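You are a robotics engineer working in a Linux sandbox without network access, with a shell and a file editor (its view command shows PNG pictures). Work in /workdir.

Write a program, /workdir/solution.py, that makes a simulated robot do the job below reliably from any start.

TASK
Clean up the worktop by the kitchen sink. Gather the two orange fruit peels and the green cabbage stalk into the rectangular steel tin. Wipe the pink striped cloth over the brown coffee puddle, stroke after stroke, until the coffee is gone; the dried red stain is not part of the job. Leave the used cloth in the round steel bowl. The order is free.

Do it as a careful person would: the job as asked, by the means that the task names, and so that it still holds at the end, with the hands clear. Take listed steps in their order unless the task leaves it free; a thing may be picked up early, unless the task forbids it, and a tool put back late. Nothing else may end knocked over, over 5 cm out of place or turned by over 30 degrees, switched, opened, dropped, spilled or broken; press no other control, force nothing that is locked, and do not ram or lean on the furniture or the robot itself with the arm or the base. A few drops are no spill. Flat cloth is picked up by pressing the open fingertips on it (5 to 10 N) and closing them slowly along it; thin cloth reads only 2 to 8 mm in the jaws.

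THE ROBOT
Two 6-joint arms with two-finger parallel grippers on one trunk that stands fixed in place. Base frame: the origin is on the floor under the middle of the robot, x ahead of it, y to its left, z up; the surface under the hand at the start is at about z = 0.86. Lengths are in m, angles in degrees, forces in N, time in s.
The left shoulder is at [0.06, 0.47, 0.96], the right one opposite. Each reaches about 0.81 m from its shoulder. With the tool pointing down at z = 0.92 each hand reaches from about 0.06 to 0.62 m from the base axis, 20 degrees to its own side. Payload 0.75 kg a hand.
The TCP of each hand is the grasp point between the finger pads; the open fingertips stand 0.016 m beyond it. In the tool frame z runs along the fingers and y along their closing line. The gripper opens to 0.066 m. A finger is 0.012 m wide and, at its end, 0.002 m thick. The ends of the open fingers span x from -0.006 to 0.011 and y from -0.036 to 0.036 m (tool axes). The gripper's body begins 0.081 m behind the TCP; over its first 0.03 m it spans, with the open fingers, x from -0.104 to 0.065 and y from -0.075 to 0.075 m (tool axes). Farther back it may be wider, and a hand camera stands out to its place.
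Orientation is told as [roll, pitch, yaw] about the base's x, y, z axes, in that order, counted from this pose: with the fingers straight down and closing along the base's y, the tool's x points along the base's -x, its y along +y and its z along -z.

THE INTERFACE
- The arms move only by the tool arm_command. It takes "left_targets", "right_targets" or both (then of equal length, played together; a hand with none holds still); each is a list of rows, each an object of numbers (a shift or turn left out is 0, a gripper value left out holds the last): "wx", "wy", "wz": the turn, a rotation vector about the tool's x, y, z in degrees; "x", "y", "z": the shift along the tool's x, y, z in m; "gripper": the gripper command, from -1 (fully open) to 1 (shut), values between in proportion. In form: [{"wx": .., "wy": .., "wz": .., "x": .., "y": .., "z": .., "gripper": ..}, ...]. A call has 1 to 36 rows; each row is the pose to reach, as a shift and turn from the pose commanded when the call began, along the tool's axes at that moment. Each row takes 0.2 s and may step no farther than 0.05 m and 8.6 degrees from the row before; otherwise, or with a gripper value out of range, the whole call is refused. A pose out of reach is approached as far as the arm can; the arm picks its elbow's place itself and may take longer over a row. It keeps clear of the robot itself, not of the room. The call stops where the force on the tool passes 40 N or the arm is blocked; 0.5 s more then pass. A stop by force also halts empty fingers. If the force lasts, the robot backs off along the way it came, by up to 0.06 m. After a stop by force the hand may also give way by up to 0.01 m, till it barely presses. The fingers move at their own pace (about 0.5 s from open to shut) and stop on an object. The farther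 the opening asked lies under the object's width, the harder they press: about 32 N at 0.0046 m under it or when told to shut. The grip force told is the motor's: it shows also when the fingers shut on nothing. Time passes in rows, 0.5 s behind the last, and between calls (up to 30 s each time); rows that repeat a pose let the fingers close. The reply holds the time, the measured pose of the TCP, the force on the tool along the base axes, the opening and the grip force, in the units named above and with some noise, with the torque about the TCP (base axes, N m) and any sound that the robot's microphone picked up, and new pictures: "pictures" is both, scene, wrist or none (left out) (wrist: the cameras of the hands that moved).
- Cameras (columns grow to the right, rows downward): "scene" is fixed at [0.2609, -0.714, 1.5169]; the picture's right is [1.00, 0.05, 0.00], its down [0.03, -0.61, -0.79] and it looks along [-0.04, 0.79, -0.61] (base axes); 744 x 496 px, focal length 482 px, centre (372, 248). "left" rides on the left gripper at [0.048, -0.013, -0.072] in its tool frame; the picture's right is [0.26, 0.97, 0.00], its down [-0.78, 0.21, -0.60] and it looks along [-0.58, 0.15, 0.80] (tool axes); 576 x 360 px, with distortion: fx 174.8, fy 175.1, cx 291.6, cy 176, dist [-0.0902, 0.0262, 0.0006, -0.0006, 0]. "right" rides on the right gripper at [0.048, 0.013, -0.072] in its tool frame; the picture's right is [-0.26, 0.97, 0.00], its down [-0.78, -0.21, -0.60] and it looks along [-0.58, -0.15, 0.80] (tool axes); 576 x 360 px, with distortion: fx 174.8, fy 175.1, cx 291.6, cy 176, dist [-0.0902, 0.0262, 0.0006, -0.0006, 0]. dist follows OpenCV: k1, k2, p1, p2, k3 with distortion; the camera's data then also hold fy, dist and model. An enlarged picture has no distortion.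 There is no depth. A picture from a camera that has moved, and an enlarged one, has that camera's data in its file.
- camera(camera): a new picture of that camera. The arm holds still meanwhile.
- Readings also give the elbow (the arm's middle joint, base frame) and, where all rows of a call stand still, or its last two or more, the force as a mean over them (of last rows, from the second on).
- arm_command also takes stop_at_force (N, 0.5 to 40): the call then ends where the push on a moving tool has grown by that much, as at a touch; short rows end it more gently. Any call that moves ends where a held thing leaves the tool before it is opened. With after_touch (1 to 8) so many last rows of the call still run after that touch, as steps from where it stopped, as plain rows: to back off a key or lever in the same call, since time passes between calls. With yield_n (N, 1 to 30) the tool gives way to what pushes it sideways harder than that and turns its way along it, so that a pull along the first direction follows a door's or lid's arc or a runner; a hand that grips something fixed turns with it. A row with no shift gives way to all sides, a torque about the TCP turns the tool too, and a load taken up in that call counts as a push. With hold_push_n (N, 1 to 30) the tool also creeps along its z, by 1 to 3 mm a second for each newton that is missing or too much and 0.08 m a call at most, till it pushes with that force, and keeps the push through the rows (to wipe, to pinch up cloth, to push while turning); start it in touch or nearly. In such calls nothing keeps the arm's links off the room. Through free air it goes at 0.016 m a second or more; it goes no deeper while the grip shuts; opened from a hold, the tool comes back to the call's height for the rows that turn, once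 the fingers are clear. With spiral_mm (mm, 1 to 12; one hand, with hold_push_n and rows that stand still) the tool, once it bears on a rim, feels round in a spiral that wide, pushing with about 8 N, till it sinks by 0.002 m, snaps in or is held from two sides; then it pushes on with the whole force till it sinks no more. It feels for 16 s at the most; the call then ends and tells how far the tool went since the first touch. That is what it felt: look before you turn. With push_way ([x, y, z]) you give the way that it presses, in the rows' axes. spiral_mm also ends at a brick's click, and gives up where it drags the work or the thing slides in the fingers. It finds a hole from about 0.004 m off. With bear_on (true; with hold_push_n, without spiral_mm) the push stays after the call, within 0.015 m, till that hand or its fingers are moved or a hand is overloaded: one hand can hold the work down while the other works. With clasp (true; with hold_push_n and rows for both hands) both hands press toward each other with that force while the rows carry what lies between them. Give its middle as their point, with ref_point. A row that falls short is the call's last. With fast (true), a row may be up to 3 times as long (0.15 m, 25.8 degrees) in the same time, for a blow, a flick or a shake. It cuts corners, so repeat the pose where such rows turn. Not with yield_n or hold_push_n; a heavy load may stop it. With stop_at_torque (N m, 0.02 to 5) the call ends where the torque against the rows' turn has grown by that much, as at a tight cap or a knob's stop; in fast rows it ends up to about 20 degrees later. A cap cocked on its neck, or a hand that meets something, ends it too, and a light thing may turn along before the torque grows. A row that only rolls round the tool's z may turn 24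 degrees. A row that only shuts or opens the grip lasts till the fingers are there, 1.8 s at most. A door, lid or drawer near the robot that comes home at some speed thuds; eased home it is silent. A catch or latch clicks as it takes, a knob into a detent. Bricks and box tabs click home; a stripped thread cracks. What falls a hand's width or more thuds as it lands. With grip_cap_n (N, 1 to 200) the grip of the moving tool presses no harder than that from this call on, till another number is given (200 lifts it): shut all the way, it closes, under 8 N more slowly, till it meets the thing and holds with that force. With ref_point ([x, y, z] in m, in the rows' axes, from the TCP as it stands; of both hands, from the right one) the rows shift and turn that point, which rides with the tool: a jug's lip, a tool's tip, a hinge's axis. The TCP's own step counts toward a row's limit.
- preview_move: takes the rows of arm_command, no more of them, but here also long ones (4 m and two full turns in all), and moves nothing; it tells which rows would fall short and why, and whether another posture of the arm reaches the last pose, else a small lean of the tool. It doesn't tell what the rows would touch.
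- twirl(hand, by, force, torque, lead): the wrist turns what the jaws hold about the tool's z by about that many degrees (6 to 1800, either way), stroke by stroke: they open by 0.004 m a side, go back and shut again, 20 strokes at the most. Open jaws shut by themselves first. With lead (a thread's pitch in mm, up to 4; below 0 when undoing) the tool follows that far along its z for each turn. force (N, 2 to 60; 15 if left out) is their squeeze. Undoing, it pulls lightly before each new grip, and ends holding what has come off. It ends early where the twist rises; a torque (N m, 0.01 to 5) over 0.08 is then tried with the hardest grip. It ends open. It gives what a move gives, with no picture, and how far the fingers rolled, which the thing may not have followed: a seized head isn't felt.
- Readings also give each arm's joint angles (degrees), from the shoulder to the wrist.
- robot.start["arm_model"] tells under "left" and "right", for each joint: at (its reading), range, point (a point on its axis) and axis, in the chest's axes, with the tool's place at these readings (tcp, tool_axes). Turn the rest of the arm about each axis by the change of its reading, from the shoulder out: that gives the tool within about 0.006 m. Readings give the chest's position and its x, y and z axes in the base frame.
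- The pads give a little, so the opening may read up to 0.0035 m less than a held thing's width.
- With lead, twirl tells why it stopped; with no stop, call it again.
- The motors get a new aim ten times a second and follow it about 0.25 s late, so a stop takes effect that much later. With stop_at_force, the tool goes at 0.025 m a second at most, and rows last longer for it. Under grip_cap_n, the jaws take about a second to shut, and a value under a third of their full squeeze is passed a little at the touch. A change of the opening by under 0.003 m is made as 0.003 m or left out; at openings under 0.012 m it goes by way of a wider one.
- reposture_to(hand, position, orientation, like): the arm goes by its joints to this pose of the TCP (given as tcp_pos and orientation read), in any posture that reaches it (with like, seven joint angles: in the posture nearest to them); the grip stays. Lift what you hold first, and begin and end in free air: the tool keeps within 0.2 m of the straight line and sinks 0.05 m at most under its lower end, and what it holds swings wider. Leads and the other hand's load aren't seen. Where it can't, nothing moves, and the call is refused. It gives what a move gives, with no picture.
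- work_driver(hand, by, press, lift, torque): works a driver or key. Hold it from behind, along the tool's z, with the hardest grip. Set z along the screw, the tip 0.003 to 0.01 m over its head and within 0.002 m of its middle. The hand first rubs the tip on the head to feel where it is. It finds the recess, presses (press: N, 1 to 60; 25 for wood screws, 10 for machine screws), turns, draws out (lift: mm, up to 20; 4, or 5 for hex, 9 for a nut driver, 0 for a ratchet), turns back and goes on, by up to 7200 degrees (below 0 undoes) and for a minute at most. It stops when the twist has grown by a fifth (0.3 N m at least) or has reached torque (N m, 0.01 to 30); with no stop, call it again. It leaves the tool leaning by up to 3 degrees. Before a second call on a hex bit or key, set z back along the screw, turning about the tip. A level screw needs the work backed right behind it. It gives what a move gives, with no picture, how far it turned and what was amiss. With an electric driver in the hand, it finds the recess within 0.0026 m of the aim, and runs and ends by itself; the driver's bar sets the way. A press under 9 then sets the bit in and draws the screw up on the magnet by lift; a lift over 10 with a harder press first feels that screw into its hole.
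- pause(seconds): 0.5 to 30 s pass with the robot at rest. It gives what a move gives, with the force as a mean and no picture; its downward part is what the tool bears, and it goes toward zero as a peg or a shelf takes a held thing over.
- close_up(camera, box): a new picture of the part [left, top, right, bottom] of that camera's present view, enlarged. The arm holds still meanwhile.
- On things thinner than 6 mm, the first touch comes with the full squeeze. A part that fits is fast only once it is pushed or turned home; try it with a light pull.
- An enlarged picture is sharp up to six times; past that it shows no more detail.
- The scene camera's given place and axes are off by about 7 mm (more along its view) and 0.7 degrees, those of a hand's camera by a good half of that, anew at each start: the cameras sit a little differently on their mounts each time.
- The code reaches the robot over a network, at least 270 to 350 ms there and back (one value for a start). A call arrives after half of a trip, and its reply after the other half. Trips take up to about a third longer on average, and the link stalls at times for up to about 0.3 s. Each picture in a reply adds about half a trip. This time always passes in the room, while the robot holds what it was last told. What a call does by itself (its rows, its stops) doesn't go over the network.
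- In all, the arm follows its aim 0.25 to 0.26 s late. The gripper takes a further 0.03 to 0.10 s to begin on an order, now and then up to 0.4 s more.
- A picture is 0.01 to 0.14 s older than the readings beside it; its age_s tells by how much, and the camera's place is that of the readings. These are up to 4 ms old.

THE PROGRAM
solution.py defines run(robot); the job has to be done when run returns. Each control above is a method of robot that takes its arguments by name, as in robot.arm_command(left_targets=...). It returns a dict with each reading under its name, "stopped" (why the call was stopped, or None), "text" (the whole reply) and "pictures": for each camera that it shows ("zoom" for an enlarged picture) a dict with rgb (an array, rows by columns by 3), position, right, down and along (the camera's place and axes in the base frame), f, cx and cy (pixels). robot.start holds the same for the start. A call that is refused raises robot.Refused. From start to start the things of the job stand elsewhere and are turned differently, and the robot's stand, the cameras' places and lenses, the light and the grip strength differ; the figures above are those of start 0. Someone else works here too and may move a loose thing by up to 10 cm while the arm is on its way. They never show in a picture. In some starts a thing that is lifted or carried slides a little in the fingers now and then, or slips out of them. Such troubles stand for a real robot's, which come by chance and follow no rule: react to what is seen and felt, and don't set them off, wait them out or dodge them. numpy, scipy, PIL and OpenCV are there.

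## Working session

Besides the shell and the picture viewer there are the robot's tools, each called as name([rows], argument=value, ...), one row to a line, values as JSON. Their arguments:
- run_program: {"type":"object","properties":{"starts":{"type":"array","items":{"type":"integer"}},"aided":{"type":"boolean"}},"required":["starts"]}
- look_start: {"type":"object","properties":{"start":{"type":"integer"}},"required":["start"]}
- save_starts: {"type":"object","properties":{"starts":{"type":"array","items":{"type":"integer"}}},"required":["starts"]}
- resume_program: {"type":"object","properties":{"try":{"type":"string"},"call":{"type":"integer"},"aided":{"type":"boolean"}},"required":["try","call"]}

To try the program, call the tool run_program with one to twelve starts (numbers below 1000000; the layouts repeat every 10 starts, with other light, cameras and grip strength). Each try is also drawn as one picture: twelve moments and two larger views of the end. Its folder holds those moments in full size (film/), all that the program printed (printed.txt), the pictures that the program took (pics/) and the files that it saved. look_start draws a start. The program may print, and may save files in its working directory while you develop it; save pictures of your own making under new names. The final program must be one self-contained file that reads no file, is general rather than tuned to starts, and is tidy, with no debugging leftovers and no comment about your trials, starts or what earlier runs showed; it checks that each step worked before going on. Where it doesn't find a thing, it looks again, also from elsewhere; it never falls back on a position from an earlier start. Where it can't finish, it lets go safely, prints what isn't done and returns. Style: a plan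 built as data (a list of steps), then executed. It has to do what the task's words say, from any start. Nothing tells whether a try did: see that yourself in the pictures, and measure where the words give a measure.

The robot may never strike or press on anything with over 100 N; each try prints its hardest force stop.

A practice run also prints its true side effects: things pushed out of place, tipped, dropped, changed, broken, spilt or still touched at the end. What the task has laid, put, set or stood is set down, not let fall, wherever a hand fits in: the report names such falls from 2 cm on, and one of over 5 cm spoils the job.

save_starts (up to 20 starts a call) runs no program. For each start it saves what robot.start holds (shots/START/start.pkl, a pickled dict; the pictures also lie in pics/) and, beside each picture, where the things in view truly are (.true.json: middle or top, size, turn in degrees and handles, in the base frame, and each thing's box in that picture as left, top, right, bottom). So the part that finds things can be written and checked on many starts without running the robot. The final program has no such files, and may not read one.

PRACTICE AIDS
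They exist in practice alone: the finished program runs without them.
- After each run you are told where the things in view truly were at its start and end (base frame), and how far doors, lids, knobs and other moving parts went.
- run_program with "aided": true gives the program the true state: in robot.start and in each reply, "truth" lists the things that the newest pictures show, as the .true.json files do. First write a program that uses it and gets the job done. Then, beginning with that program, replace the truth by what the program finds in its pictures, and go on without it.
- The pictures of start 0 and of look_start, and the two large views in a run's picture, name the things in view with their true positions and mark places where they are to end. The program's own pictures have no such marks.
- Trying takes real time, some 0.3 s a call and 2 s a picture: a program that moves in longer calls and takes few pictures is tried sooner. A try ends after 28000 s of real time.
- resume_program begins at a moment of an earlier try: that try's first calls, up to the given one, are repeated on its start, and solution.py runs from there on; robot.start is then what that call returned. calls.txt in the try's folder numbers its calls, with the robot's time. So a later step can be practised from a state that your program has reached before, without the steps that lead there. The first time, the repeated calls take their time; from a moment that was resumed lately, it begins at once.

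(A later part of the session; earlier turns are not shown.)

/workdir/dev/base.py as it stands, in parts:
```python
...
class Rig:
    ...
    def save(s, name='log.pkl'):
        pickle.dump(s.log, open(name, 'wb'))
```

View /workdir/dev/tin74269.png

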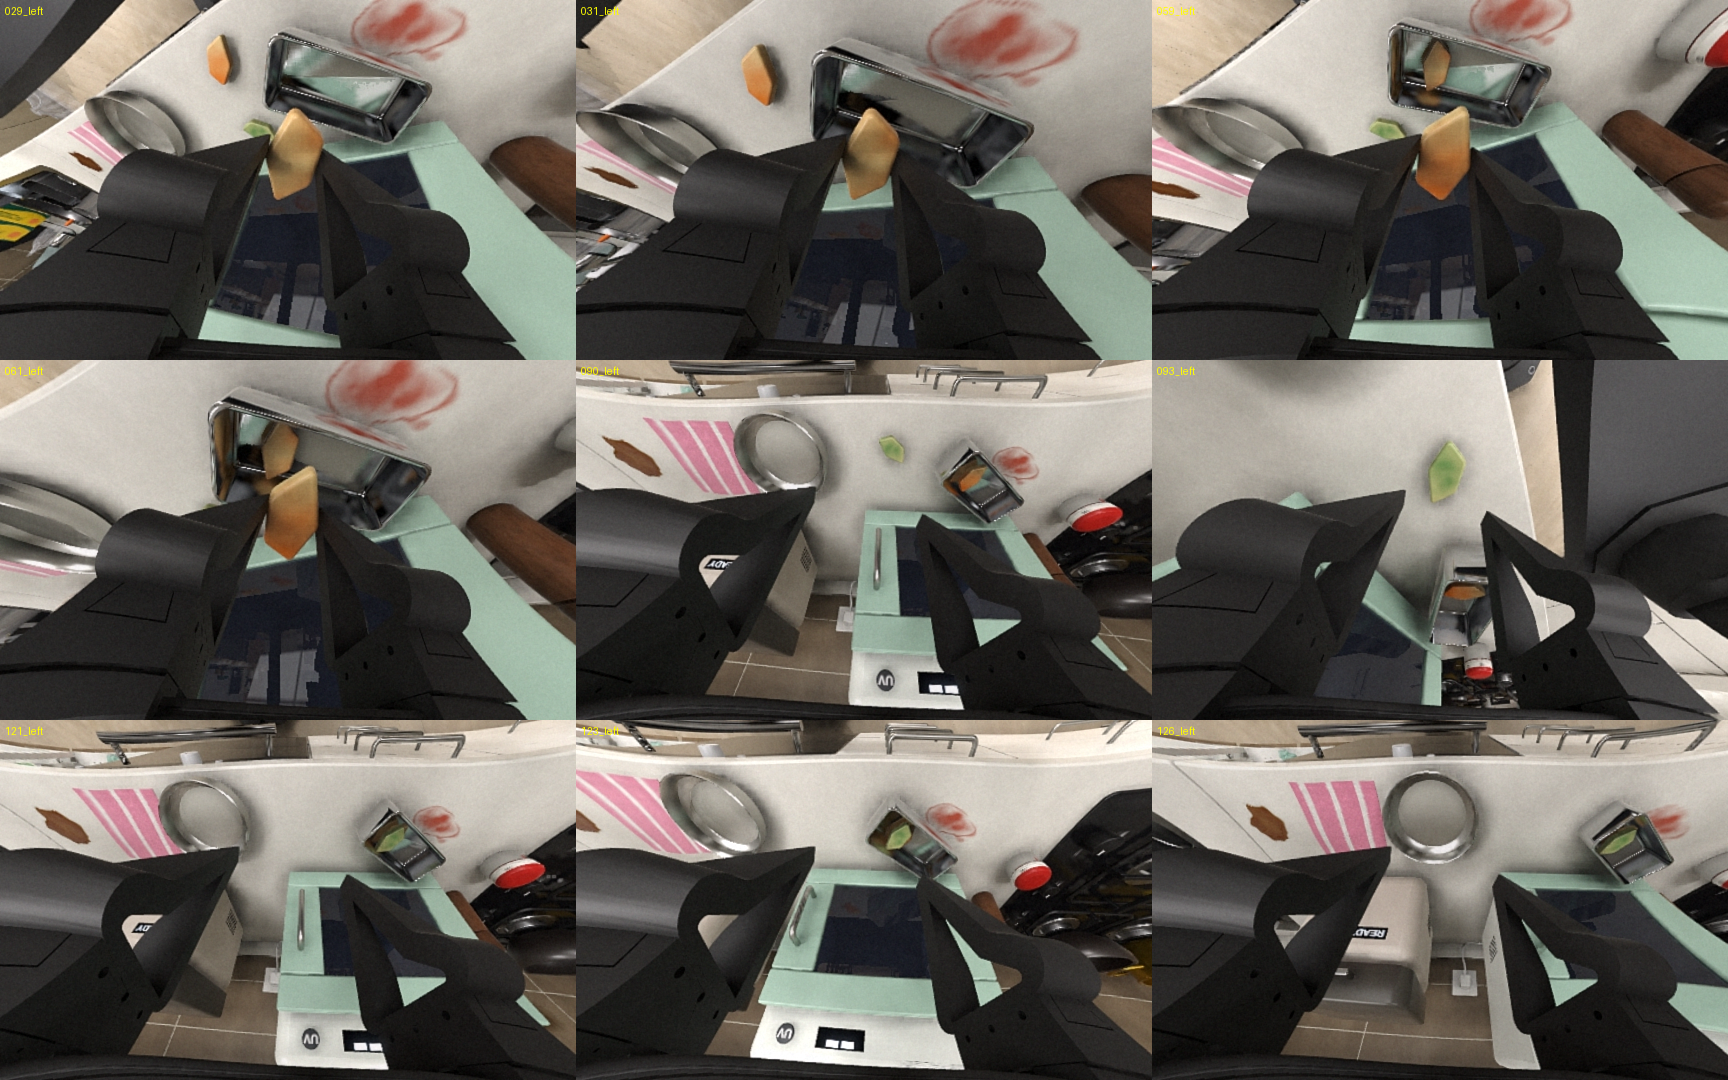

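View /workdir/dev/z.png

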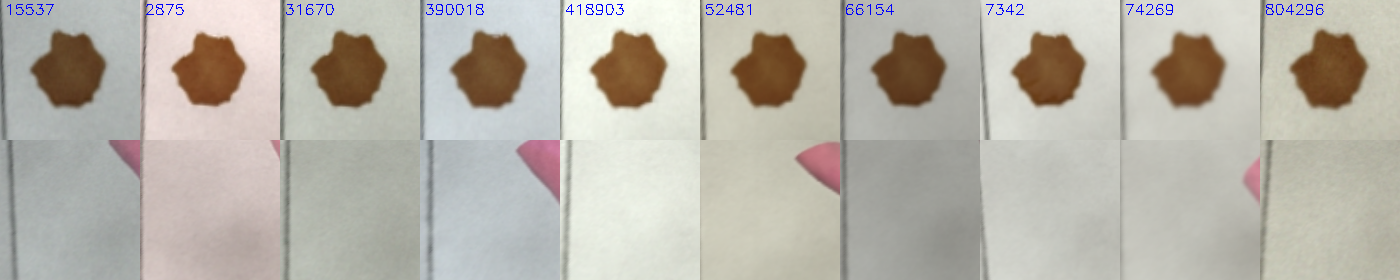

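```bash
cd /workdir && head -c 1500 runs/024_start390018/calls.txt; echo; for d in runs/024_*; do echo -n "$d  "; ls $d/pics | grep -c "left.png" | tr '\n' ' '; ls $d/pics | grep -c "right.png" | tr '\n' ' '; grep -c hold_push $d/calls.txt | tr '\n' ' '; grep -ci "thud\|slip\|left the" $d/calls.txt; done; sed -n 1080,1499p solution.py
```

```text
1 2.6 s arm_command
2 4.2 s arm_command
3 4.6 s camera
4 7.1 s arm_command
5 7.5 s camera
6 10.8 s arm_command
7 11.2 s camera
8 13.4 s arm_command
9 13.7 s camera
10 22.9 s arm_command
11 24.1 s arm_command
12 24.5 s camera
13 25.9 s arm_command
14 27.3 s arm_command
15 27.7 s camera
16 30.8 s arm_command
17 32.2 s arm_command
18 35.5 s arm_command
19 38.8 s arm_command
20 41.7 s arm_command
21 44.4 s arm_command
22 45.9 s arm_command
23 47.8 s arm_command
24 52.3 s arm_command
25 53.3 s arm_command
26 53.6 s camera
27 59.5 s arm_command
28 61.0 s arm_command
29 61.4 s camera
30 63.0 s arm_command
31 64.5 s arm_command
32 64.8 s camera
33 67.5 s arm_command
34 68.7 s arm_command
35 71.3 s arm_command
36 72.8 s arm_command
37 75.0 s arm_command
38 75.4 s camera
39 77.2 s arm_command
40 79.8 s arm_command
41 80.1 s camera
42 82.6 s arm_command
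43 83.0 s camera
44 85.3 s arm_command
45 89.9 s arm_command
46 91.4 s arm_command
47 94.7 s arm_command
48 95.1 s camera
49 99.1 s arm_command
50 99.5 s camera
51 108.4 s arm_command
52 109.7 s arm_command
53 110.0 s camera
54 111.7 s arm_command
55 113.1 s arm_command
56 113.4 s camera
57 116.6 s arm_command
58 117.9 s arm_command
59 120.9 s arm_command
60 122.4 s arm_command
61 124.6 s arm_command
62 124.9 s camera
63 128.0 s arm_command
64 129.4 s arm_command
65 130.5 s arm_command
66 130.9 s camera
67 133.2 s arm_command
68 133.5 s camera
69 139.3 s arm_command
70 141.6 s arm_command
71 144.6 s arm_command
72 145.0 s camera
73 149.2
runs/024_start15537  32 9 0 0
runs/024_start2875  32 9 0 0
runs/024_start31670  32 9 0 0
runs/024_start390018  35 9 0 0
runs/024_start418903  32 9 0 0
runs/024_start52481  29 9 0 0
runs/024_start66154  32 9 0 0
runs/024_start7342  32 9 0 0
runs/024_start74269  32 10 0 0
runs/024_start804296  32 9 0 0
        for y, lean in ((0.1, -15), (0.02, -15), (0.18, -15), (0.1, -28)):
            self.left.move(Pose(np.array([0.24, y, TOP + 0.26]), -15.0, lean))
            self.corner = find_door(self.left.look(square=True))
            if self.corner is not None:
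                return
        raise Setback('the appliances were not seen')

    # ---- the scraps

    def note_things(self, view):
        """Notes the door, the tin, the bowl and the scraps that a view from a lookout shows.
        Tells whether the tin was among them."""
        y, corner = view.eye[1], find_door(view)
        if corner is not None and norm(corner - self.corner) < 0.02:
            self.corner = corner
        tin = find_tin(view, *self.whereabouts(self.tin, y + 0.05, 0.03))
        has_tin = tin.score > 0.35
        if has_tin:
            front = (self.tin or tin).yaw
            self.tin = replace(tin, yaw=front + wrap(tin.yaw - front, 180))
        bowl = find_bowl(view, *self.whereabouts(self.bowl, self.corner[1] - 0.2, 0.05), self.bowl)
        if bowl.score > 0.3:
            self.bowl = bowl
        mirrors = [(self.tin.place(tin_outline()[:, :2] * 1.08), TIN[2])] if self.tin else []
        mirrors += [(self.bowl.place(bowl_outline()[:, :2] * 1.04), BOWL_HEIGHT)] if self.bowl else []
        self.scraps = find_scraps(view, *self.strip(y, 0.25), mirrors)
        if self.tin and not has_tin:        # it may have been moved, along with the scraps in it
            self.scraps = [scrap for scrap in self.scraps if norm(scrap.xy - self.tin.xy) > 0.2]
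        return has_tin

    def find_vessels(self):
        for offset in (-0.12, 0.1, 0.22, -0.2, 0.0):
            self.note_things(self.look_from(self.left, offset))
            if self.tin and self.bowl and offset > 0:
                return
        if not self.tin:
            raise Setback('the tin was not seen')

    def scraps_in_sight(self):
        """Looks along the strip until it sees scraps outside the tin."""
        for offset in (0.02, 0.15, -0.12, 0.28):
            self.note_things(self.look_from(self.left, offset))
            if self.scraps:
                break
        return self.scraps

    def loose_things(self, but):
        return self.rims() + [scrap_block(scrap) for scrap in self.scraps if scrap is not but]

    def choose_grasp(self):
        """A scrap that the hand has room for, and how to take it. Those in front go first, which makes room."""
        choices, fixed = [], appliances(self.corner)
        for scrap in sorted(self.scraps, key=lambda scrap: scrap.xy[0]):
            aim = best_grasp(scrap, fixed + self.loose_things(scrap), self.left)
            if aim.badness < HOPELESS and crowding(aim.approach(), aim.gap, fixed).max() < 1:
                choices.append((scrap, aim))
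                if aim.badness < 0.2:
                    break
        if not choices:
            raise Setback('the hand has no room at any scrap')
        return min(choices, key=lambda choice: choice[1].badness)

    def come_down_on(self, scrap, aim):
        """Brings the fingers close above the aim, following the scrap by eye. Tells where the scrap lies."""
        arm, confirmed = self.left, self.is_confirmed(scrap.xy)

        def sight(known, slack):
            found = [seen for seen in find_scraps(arm.look(), known.xy - 0.05, known.xy + 0.05)
                     if seen.kind == known.kind and norm(seen.xy - known.xy) < (0.025 if confirmed else slack)
                     and abs(wrap(seen.yaw - known.yaw, 180)) < 25]
            if not found:
                self.doubt(scrap.xy, 'the scrap')
            seen = max(found, key=lambda seen: seen.score, default=known)
            aim.pose = aim.pose.moved(at(seen.xy - known.xy, 0))
            return seen

        self.travel(arm, aim.approach()[0], aim.gap)
        nearer = sight(scrap, 0.013 if aim.tight > 0.1 else 0.025)
        for pose in aim.approach()[1:3]:
            arm.move(pose, 0.01)
        nearest = sight(nearer, 0.012)
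        arm.settle(aim.approach()[2])
        return nearest

    def grip(self, scrap, aim):
        arm = self.left
        scrap = self.come_down_on(scrap, aim)
        touched = arm.sink(aim.pose.backed(-0.02), 5.0)
        if arm.tcp[2] - aim.pose.position[2] > 0.003:
            arm.press_on(3.0)
        miss = arm.tcp[2] - aim.pose.position[2]
        if miss > (0.007 if arm.has_touched else 0.016):
            raise Setback('the fingers did not come down as far as they should')
        if not arm.close_on(aim.width + 0.002) or arm.gap > aim.gap - 0.002:
            arm.set_gap(aim.gap)
            raise Setback('the fingers did not close on the scrap')
        if touched:
            arm.note_touch(miss)
        self.taken = replace(scrap, yaw=arm.pose.yaw if arm.gap < SCRAP[1] + 0.004 else scrap.yaw), arm.pose

    def draw_out(self, scrap):
        """Draws the gripped scrap along the worktop into the open, and lets it go there."""
        arm, self.taken = self.left, None
        shift = open_spot(scrap, arm.pose, self.corner, self.loose_things(scrap))
        arm.glide(arm.pose.moved(shift + 0.008 * UP), 0.008)
        arm.set_gap(min(arm.gap + 0.02, OPEN) if arm.gap > 0.008 else OPEN)

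    def pick(self):
        """Takes a scrap up; tells whether there was one. One that can only be had aslant is drawn out first."""
        arm = self.left
        for may_draw in (True, False):
            if not self.scraps_in_sight():
                return False
            scrap, aim = self.choose_grasp()
            self.grip(scrap, aim)
            if not may_draw or (abs(aim.pose.lean) < 19 and abs(aim.pose.roll) < 9 and arm.gap < SCRAP[1] + 0.002):
                break
            self.draw_out(scrap)
        arm.move(arm.pose.backed(0.025), 0.01)
        arm.move(arm.pose.raised_to(CARRY), 0.015)
        return True

    def holds_scrap(self):
        if self.taken and self.left.gap < 0.008:
            self.taken = None
            self.gathered += self.over_tin(self.left)
        return self.taken is not None

    def scrap_in_hand(self, view):
        """The middle of the held scrap in the tool frame."""
        scrap, pose = self.taken
        seen = fit_scrap(view.as_from(pose.position, pose.tool), scrap)
        if not self.holds_scrap():
            raise Setback('the scrap is no longer in the hand')
        return pose.tool.T @ (at((seen if seen.score > 0.3 else scrap).xy, TOP + SCRAP[2] / 2) - pose.position)

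    def tin_has_moved(self):
        """Looks for the tin anew, past the scrap in the hand; tells whether it is somewhere else now."""
        known = self.tin
        for aside in (-0.12, 0.12, -0.2, 0.2):
            if self.note_things(self.look_from(self.left, known.xy[1] - self.corner[1] + aside, None)):
                return norm(self.tin.xy - known.xy) > 0.012
        raise Setback('the tin was not seen')

    def follow_tin(self, pose, least, doubt):
        """Fits the tin's rim from close above, and tells where that puts a pose over the tin.
        doubt: a fit that scores less than least means that the tin was moved."""
        known = self.tin
        tin = fit_rim(self.left.look(), tin_outline(), TOP + TIN[2], known, trust=0.0005)
        if tin.score >= least:
            self.tin = tin
        elif doubt:
            raise Setback('the tin does not seem to be where it was')
        xy = self.tin.place(known.local(pose.position))
        return replace(pose, position=at(xy, pose.position[2]), yaw=pose.yaw + self.tin.yaw - known.yaw)

    def deposit(self, doubt):
        """Sets the held scrap down in the tin."""
        arm = self.left
        width, held = arm.gap, self.scrap_in_hand(arm.look())
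        gap = min(width + 0.009, OPEN)
        aim = best_aim(deposits(self.tin, self.filled, held, gap, arm.yaw_range),
                       appliances(self.corner) + tin_walls(self.tin), arm)
        if not aim or crowding(plumb_line(aim), gap, appliances(self.corner)).max() > 0.7:
            raise Setback('the hand has no room over the tin')
        low = max(TOP + TIN[2] + TIP + 0.024, aim.pose.position[2] + 0.02)
        self.travel(arm, aim.pose.at_height(TOP + 0.17))
        aim.pose = self.follow_tin(aim.pose, 0.35, doubt)
        arm.move(aim.pose.at_height(low), 0.012)
        aim.pose = self.follow_tin(aim.pose, 0.26, doubt)
        arm.settle(aim.pose.at_height(low))
        arm.sink(aim.pose, 8.0)
        if arm.tcp[2] - aim.pose.position[2] > 0.016:
            raise Setback('the scrap did not go down into the tin')
        middle, kind = arm.tcp + arm.pose.tool @ held, self.taken[0].kind
        arm.set_gap(gap)
        self.taken, place = None, self.tin.local(middle)[0]
        self.filled.append((place - width / 2, place + width / 2, middle[2] + SCRAP[2] / 2 - 0.003))
        arm.move(arm.pose.at_height(CARRY + 0.01), 0.01)
        if not shows_in_tin(arm.look(), middle, kind):
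            raise Setback('the scrap does not show in the tin')
        self.gathered += 1

    def gather_scrap(self):
        """Takes one scrap to the tin; tells whether there was one."""
        if self.holds_scrap():
            self.deposit(doubt=self.tin_has_moved())
        elif self.pick():
            self.deposit(doubt=True)
        else:
            return False
        return True

    def gather_the_rest(self):
        """Makes sure that no scrap is left outside the tin, and that none is missing."""
        if all(self.gather_scrap() for _ in range(3)):
            raise Setback('there are still scraps outside the tin')
        if self.gathered < 3:
            raise Setback(f'only {self.gathered} of the scraps went into the tin, and no other is in sight')

    def park_left(self):
        """Takes the hand out of the way. A scrap that it could not get rid of is set down where it lay."""
        arm = self.left
        if self.holds_scrap():
            _, pose = self.taken
            self.travel(arm, pose.raised_to(TOP + 0.09))
            arm.sink(pose, 8.0)
            arm.set_gap(arm.gap + 0.01)
            self.taken = None
        self.travel(arm, self.lookout(arm, self.corner[1] + 0.28))

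    # ---- the cloth

    def search(self, find, what, offsets, inset=0.0):
        """The points of a patch on the worktop, from the first lookout that sees it whole, else from the best."""
        sights = []
        for offset in offsets:
            view = self.look_from(self.right, offset)
            sights.append(find(view, *self.strip(view.eye[1], 0.3, inset)))
            if sights[-1][1] < 0.04:
                break
        points, _ = min(sights, key=lambda sight: sight[1])
        if points is None:
            raise Setback(f'{what} was not seen')
        return points

    def find_puddle(self):
        points = self.search(find_coffee, 'the coffee', (-0.47, -0.35, -0.58, -0.25))
        self.puddle = points.min(0), points.max(0)

    def holds_cloth(self):
        return 0.001 < self.right.gap < 0.02 and self.right.reading('grasp_force') > 2

    def roomy_pose(self, aims, rims):
        aim = best_aim(aims, appliances(self.corner) + rims, self.right)
        if not aim or aim.tight > 0.8:
            raise Setback('the right hand has no room there')
        return aim.pose

    def cloth_pose(self, xy):
        """The right hand upright on the worktop at a spot, or as near to it as there is room."""
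        return self.roomy_pose(cloth_poses(xy, 0.0, 0.04, [0]), self.rims())

    def pinch_pose(self, cloth):
        """The right hand on the cloth: on the worktop, or in the bowl if the cloth hangs mostly into that."""
        middle = cloth.mean(0)
        if self.bowl and norm(middle - self.bowl.xy) < BOWL_RADIUS:
            spot = self.bowl.xy + np.clip(middle - self.bowl.xy, (-0.008, -0.028), (0.008, 0.028))
            return self.roomy_pose(pinches(cloth, spot, 0.008), [])
        return self.roomy_pose(pinches(cloth, middle, 0.06), self.rims())

    def bowl_pose(self):
        """The right hand down in the bowl, leaning if that eases the reach."""
        return self.roomy_pose(cloth_poses(self.bowl.xy, 0.04, 0.03, [0, -10, 10, -20, 20]), [])

    def pinch_cloth(self):
        """Pinches the cloth up by its middle, unless the hand has it already."""
        arm = self.right
        if self.holds_cloth():
            return
        cloth = self.search(find_cloth, 'the cloth', (-0.32, -0.42, -0.22, -0.55, -0.12), inset=-0.03)
        if self.missed is not None:         # the cloth slides toward a fingertip that does not bear on it
            self.pinch_roll -= 2 * np.clip((cloth.mean(0) - self.missed)[0] / 0.02, -1, 1)
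            self.missed = None
        pose = replace(self.pinch_pose(cloth), roll=self.pinch_roll)
        self.travel(arm, pose.at_height(TOP + 0.15), OPEN)
        arm.move(pose.at_height(TOP + 0.055), 0.015)
        view = arm.look()
        seen, _ = find_cloth(view, cloth.min(0) - 0.05, cloth.max(0) + 0.05)
        expected = cloth[view.sample(np.c_[cloth, np.full(len(cloth), TOP)][None])[1][0]]
        if seen is None or norm(seen.mean(0) - expected.mean(0)) > 0.02:
            self.doubt(cloth.mean(0), 'the cloth')
        arm.sink(pose.moved(-0.02 * UP), 8.0)
        closing = [-1.0] * 6 + list(np.linspace(-1, 1, 16)) + [1.0] * 3
        arm.play([{'gripper': float(value)} for value in closing], hold_push_n=7.0)
        if not self.holds_cloth():
            self.missed = cloth.mean(0)
            raise Setback('the fingers did not catch the cloth')

    def lower_cloth(self, pose):
        """Brings the held cloth down on the worktop, trailing it so that it spreads."""
        self.travel(self.right, pose.moved(np.array([0, 0.04, 0.13])))
        self.right.follow([pose.moved(np.array([0, 0.04, 0.08])), pose.moved(0.03 * UP)], 0.012)
        self.right.sink(pose.moved(-0.02 * UP), 8.0)

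    def stroke(self, low, high, count):
        """Draws the cloth to and fro along the strip, in three lanes over these bounds."""
        arm = self.right
        middle, reach = (low + high) / 2, (high - low) / 2
        lanes = [[self.cloth_pose(middle + (lane * max(reach[0] - 0.012, 0.008), end * (reach[1] + 0.065)))
                  for end in (1, -1, 1)] for lane in (0, -1, 1)]
        if arm.tcp[2] > TOP + 0.04 or crowding(arm.pose.way_to(lanes[0][0], 0.02, 6.0), OPEN, self.rims()).max() > 0:
            self.lower_cloth(lanes[0][0])
        for pair in range(count // 2):
            here = arm.pose
            arm.follow([replace(here, position=at(end.position, here.position[2])) for end in lanes[pair % 3]],
                       0.018, hold_push_n=5.0)
            if not self.holds_cloth():
                raise Setback('the cloth slipped out of the fingers')

    def look_aside(self, y):
        """A view for things that lie left or right of y: the hanging cloth hides what is straight ahead."""
        self.travel(self.right, Pose(np.array([self.corner[0] - 0.135, y, TOP + 0.2]), 0.0, -5.0))
        return self.right.look()

    def coffee_left(self):
        """The points of the puddle that still show a film of coffee."""
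        low, high = self.puddle
        for aside in (0.17, 0.22, -0.15, 0.12):
            film = coffee_film(self.look_aside((low[1] + high[1]) / 2 + aside), low - 0.015, high + 0.015)
            if film is not None:
                return film
        raise Setback('the wiped spot could not be seen')

    def wipe(self):
        """Wipes, looks at the spot, and goes on wiping while any coffee shows."""
        (low, high), count = self.puddle, 12
        for _ in range(3):
            self.pinch_cloth()
            self.stroke(low, high, count)
            film = self.coffee_left()
            if not len(film):
                return
            low, high, count = film.min(0), film.max(0), 6
        raise Setback('some coffee is still there')

    def bowl_guess(self):
        """Where to look for the bowl: where it was last seen, else in the middle of the strip."""
        return self.bowl.xy if self.bowl else self.corner - (0.11, 0.15)

    def bowl_again(self, view):
        """Finds the bowl anew; tells how far it lies from where it was thought to be."""
        known = self.bowl_guess()
        bowl = find_bowl(view, *self.strip(known[1], 0.13, 0.05), self.bowl)
        if bowl.score > 0.3:
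            self.bowl = bowl
        return norm(bowl.xy - known) if self.bowl and bowl.score > 0.15 else np.inf

    def lower_into_bowl(self):
        arm = self.right
        views = (self.look_aside(self.bowl_guess()[1] + aside) for aside in (-0.16, -0.24, -0.1, 0.14))
        if not any(self.bowl_again(view) < 0.02 for view in views):
            raise Setback('the bowl was not seen')
        from_afar = self.bowl
        for height in (0.17, 0.13):
            self.travel(arm, self.bowl_pose().at_height(TOP + height))
            if self.bowl_again(arm.look()) > 0.025:
                self.doubt(from_afar.xy, 'the bowl')
                self.bowl = from_afar
        pose = self.bowl_pose()
        for rise in (0.055, 0.015):
            arm.move(pose.moved(rise * UP), 0.008)
        if arm.tcp[2] > pose.position[2] + 0.04:
            raise Setback('the cloth did not go down into the bowl')
        arm.set_gap(0.04)
        arm.move(arm.pose.at_height(TOP + 0.15), 0.01)

    def cloth_is_in_bowl(self):
        view = self.look_from(self.right, self.bowl_guess()[1] - self.corner[1])
        self.bowl_again(view)
        return self.bowl is not None and lies_in_bowl(view, self.bowl)

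    def lay_cloth(self):
        if self.holds_cloth() or not self.cloth_is_in_bowl():
            self.pinch_cloth()
            self.lower_into_bowl()
            if not self.cloth_is_in_bowl():
                raise Setback('the cloth does not lie in the bowl')

    def park_right(self):
        """Takes the hand out of the way. If it still has the cloth, that is laid on the worktop."""
        if self.holds_cloth():
            self.lower_cloth(self.cloth_pose(self.corner - (0.11, 0.4)))
            self.right.set_gap(0.04)
        self.travel(self.right, self.lookout(self.right, self.corner[1] - 0.4))


# ---------------------------------------------------------------- the plan

@dataclass
class Step:
    name: str
    action: Callable
    tries: int = 3
    needs: str = 'find the appliances'      # the earlier step without which it can't be done


PLAN = [
    Step('find the appliances', Job.find_appliances, tries=2),
    Step('find the tin', Job.find_vessels, tries=2),
    Step('gather the first scrap', Job.gather_scrap, tries=5, needs='find the tin'),
    Step('gather the second scrap', Job.gather_scrap, tries=5, needs='gather the first scrap'),
    Step('gather the third scrap', Job.gather_scrap, tries=5, needs='gather the second scrap'),
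    Step('make sure that no scrap is left', Job.gather_the_rest, needs='gather the third scrap'),
    Step('take the left hand away', Job.park_left),
    Step('find the coffee', Job.find_puddle, tries=2),
    Step('wipe the coffee up', Job.wipe, tries=4, needs='find the coffee'),
    Step('leave the cloth in the bowl', Job.lay_cloth, tries=5, needs='find the coffee'),
    Step('take the right hand away', Job.park_right),
]


def attempt(robot, job, step):
    """Tries a step until it has worked or its tries are used up; tells whether it has worked."""
    for _ in range(step.tries):
        try:
            step.action(job)
            return True
        except (Setback, robot.Refused) as setback:
            print(f'{step.name}: {setback}')
            job.withdraw()
    return False


def run(robot):
    job, undone = Job(robot), []
    for step in PLAN:
        if step.needs in undone or not attempt(robot, job, step):
            undone.append(step.name)
    print('Not done: ' + '; '.join(undone) if undone else 'All done.')
```

```bash
cd /workdir && python - <<'E'
from PIL import Image, ImageDraw
import glob,os
d='runs/024_start390018/pics/'
names=sorted(os.path.basename(p)[:-4] for p in glob.glob(d+'*_left.png'))[1:]
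w,h=288,180
n=6
W=Image.new('RGB',(w*n,h*((len(names)+n-1)//n)))
for i,k in enumerate(names):
    im=Image.open(d+k+'.png').convert('RGB').resize((w,h)); ImageDraw.Draw(im).text((5,5),k,fill=(255,0,255)); W.paste(im,(w*(i%n),h*(i//n)))
W.save('dev/left390018.png')
E
```

```text
(no output)
```

View /workdir/dev/left390018.png

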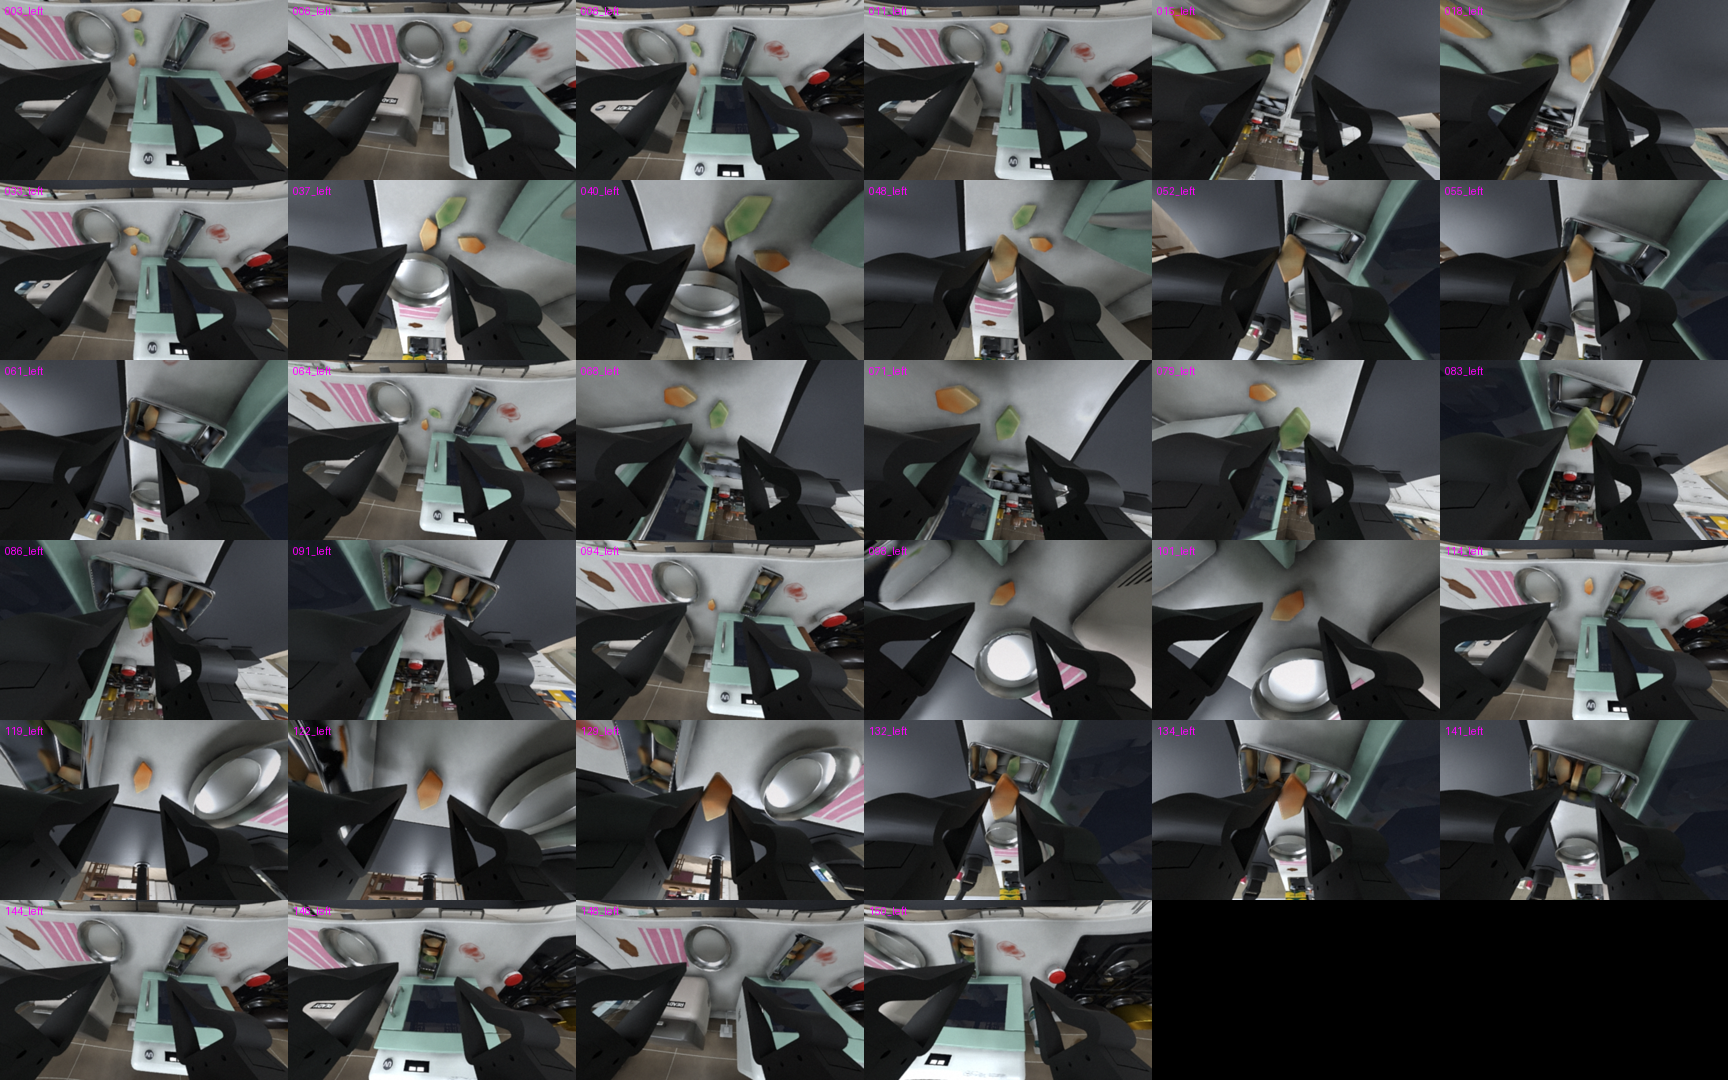

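```bash
cd /workdir && for d in runs/024_*; do cmp solution.py $d/solution.py && echo same; done | sort | uniq -c; grep -n "print(" solution.py; grep -ni "trial\|start [0-9]\|debug\|earlier run" solution.py
```

```text
     10 same
1489:            print(f'{step.name}: {setback}')
1499:    print('Not done: ' + '; '.join(undone) if undone else 'All done.')
267:    trials = np.array(list(product(np.linspace(-3, 3, 21), repeat=3))) * spread
268:    leading = trials[np.argsort(-votes(trials, max(0.008, 0.3 * spread)))[:40]]
```

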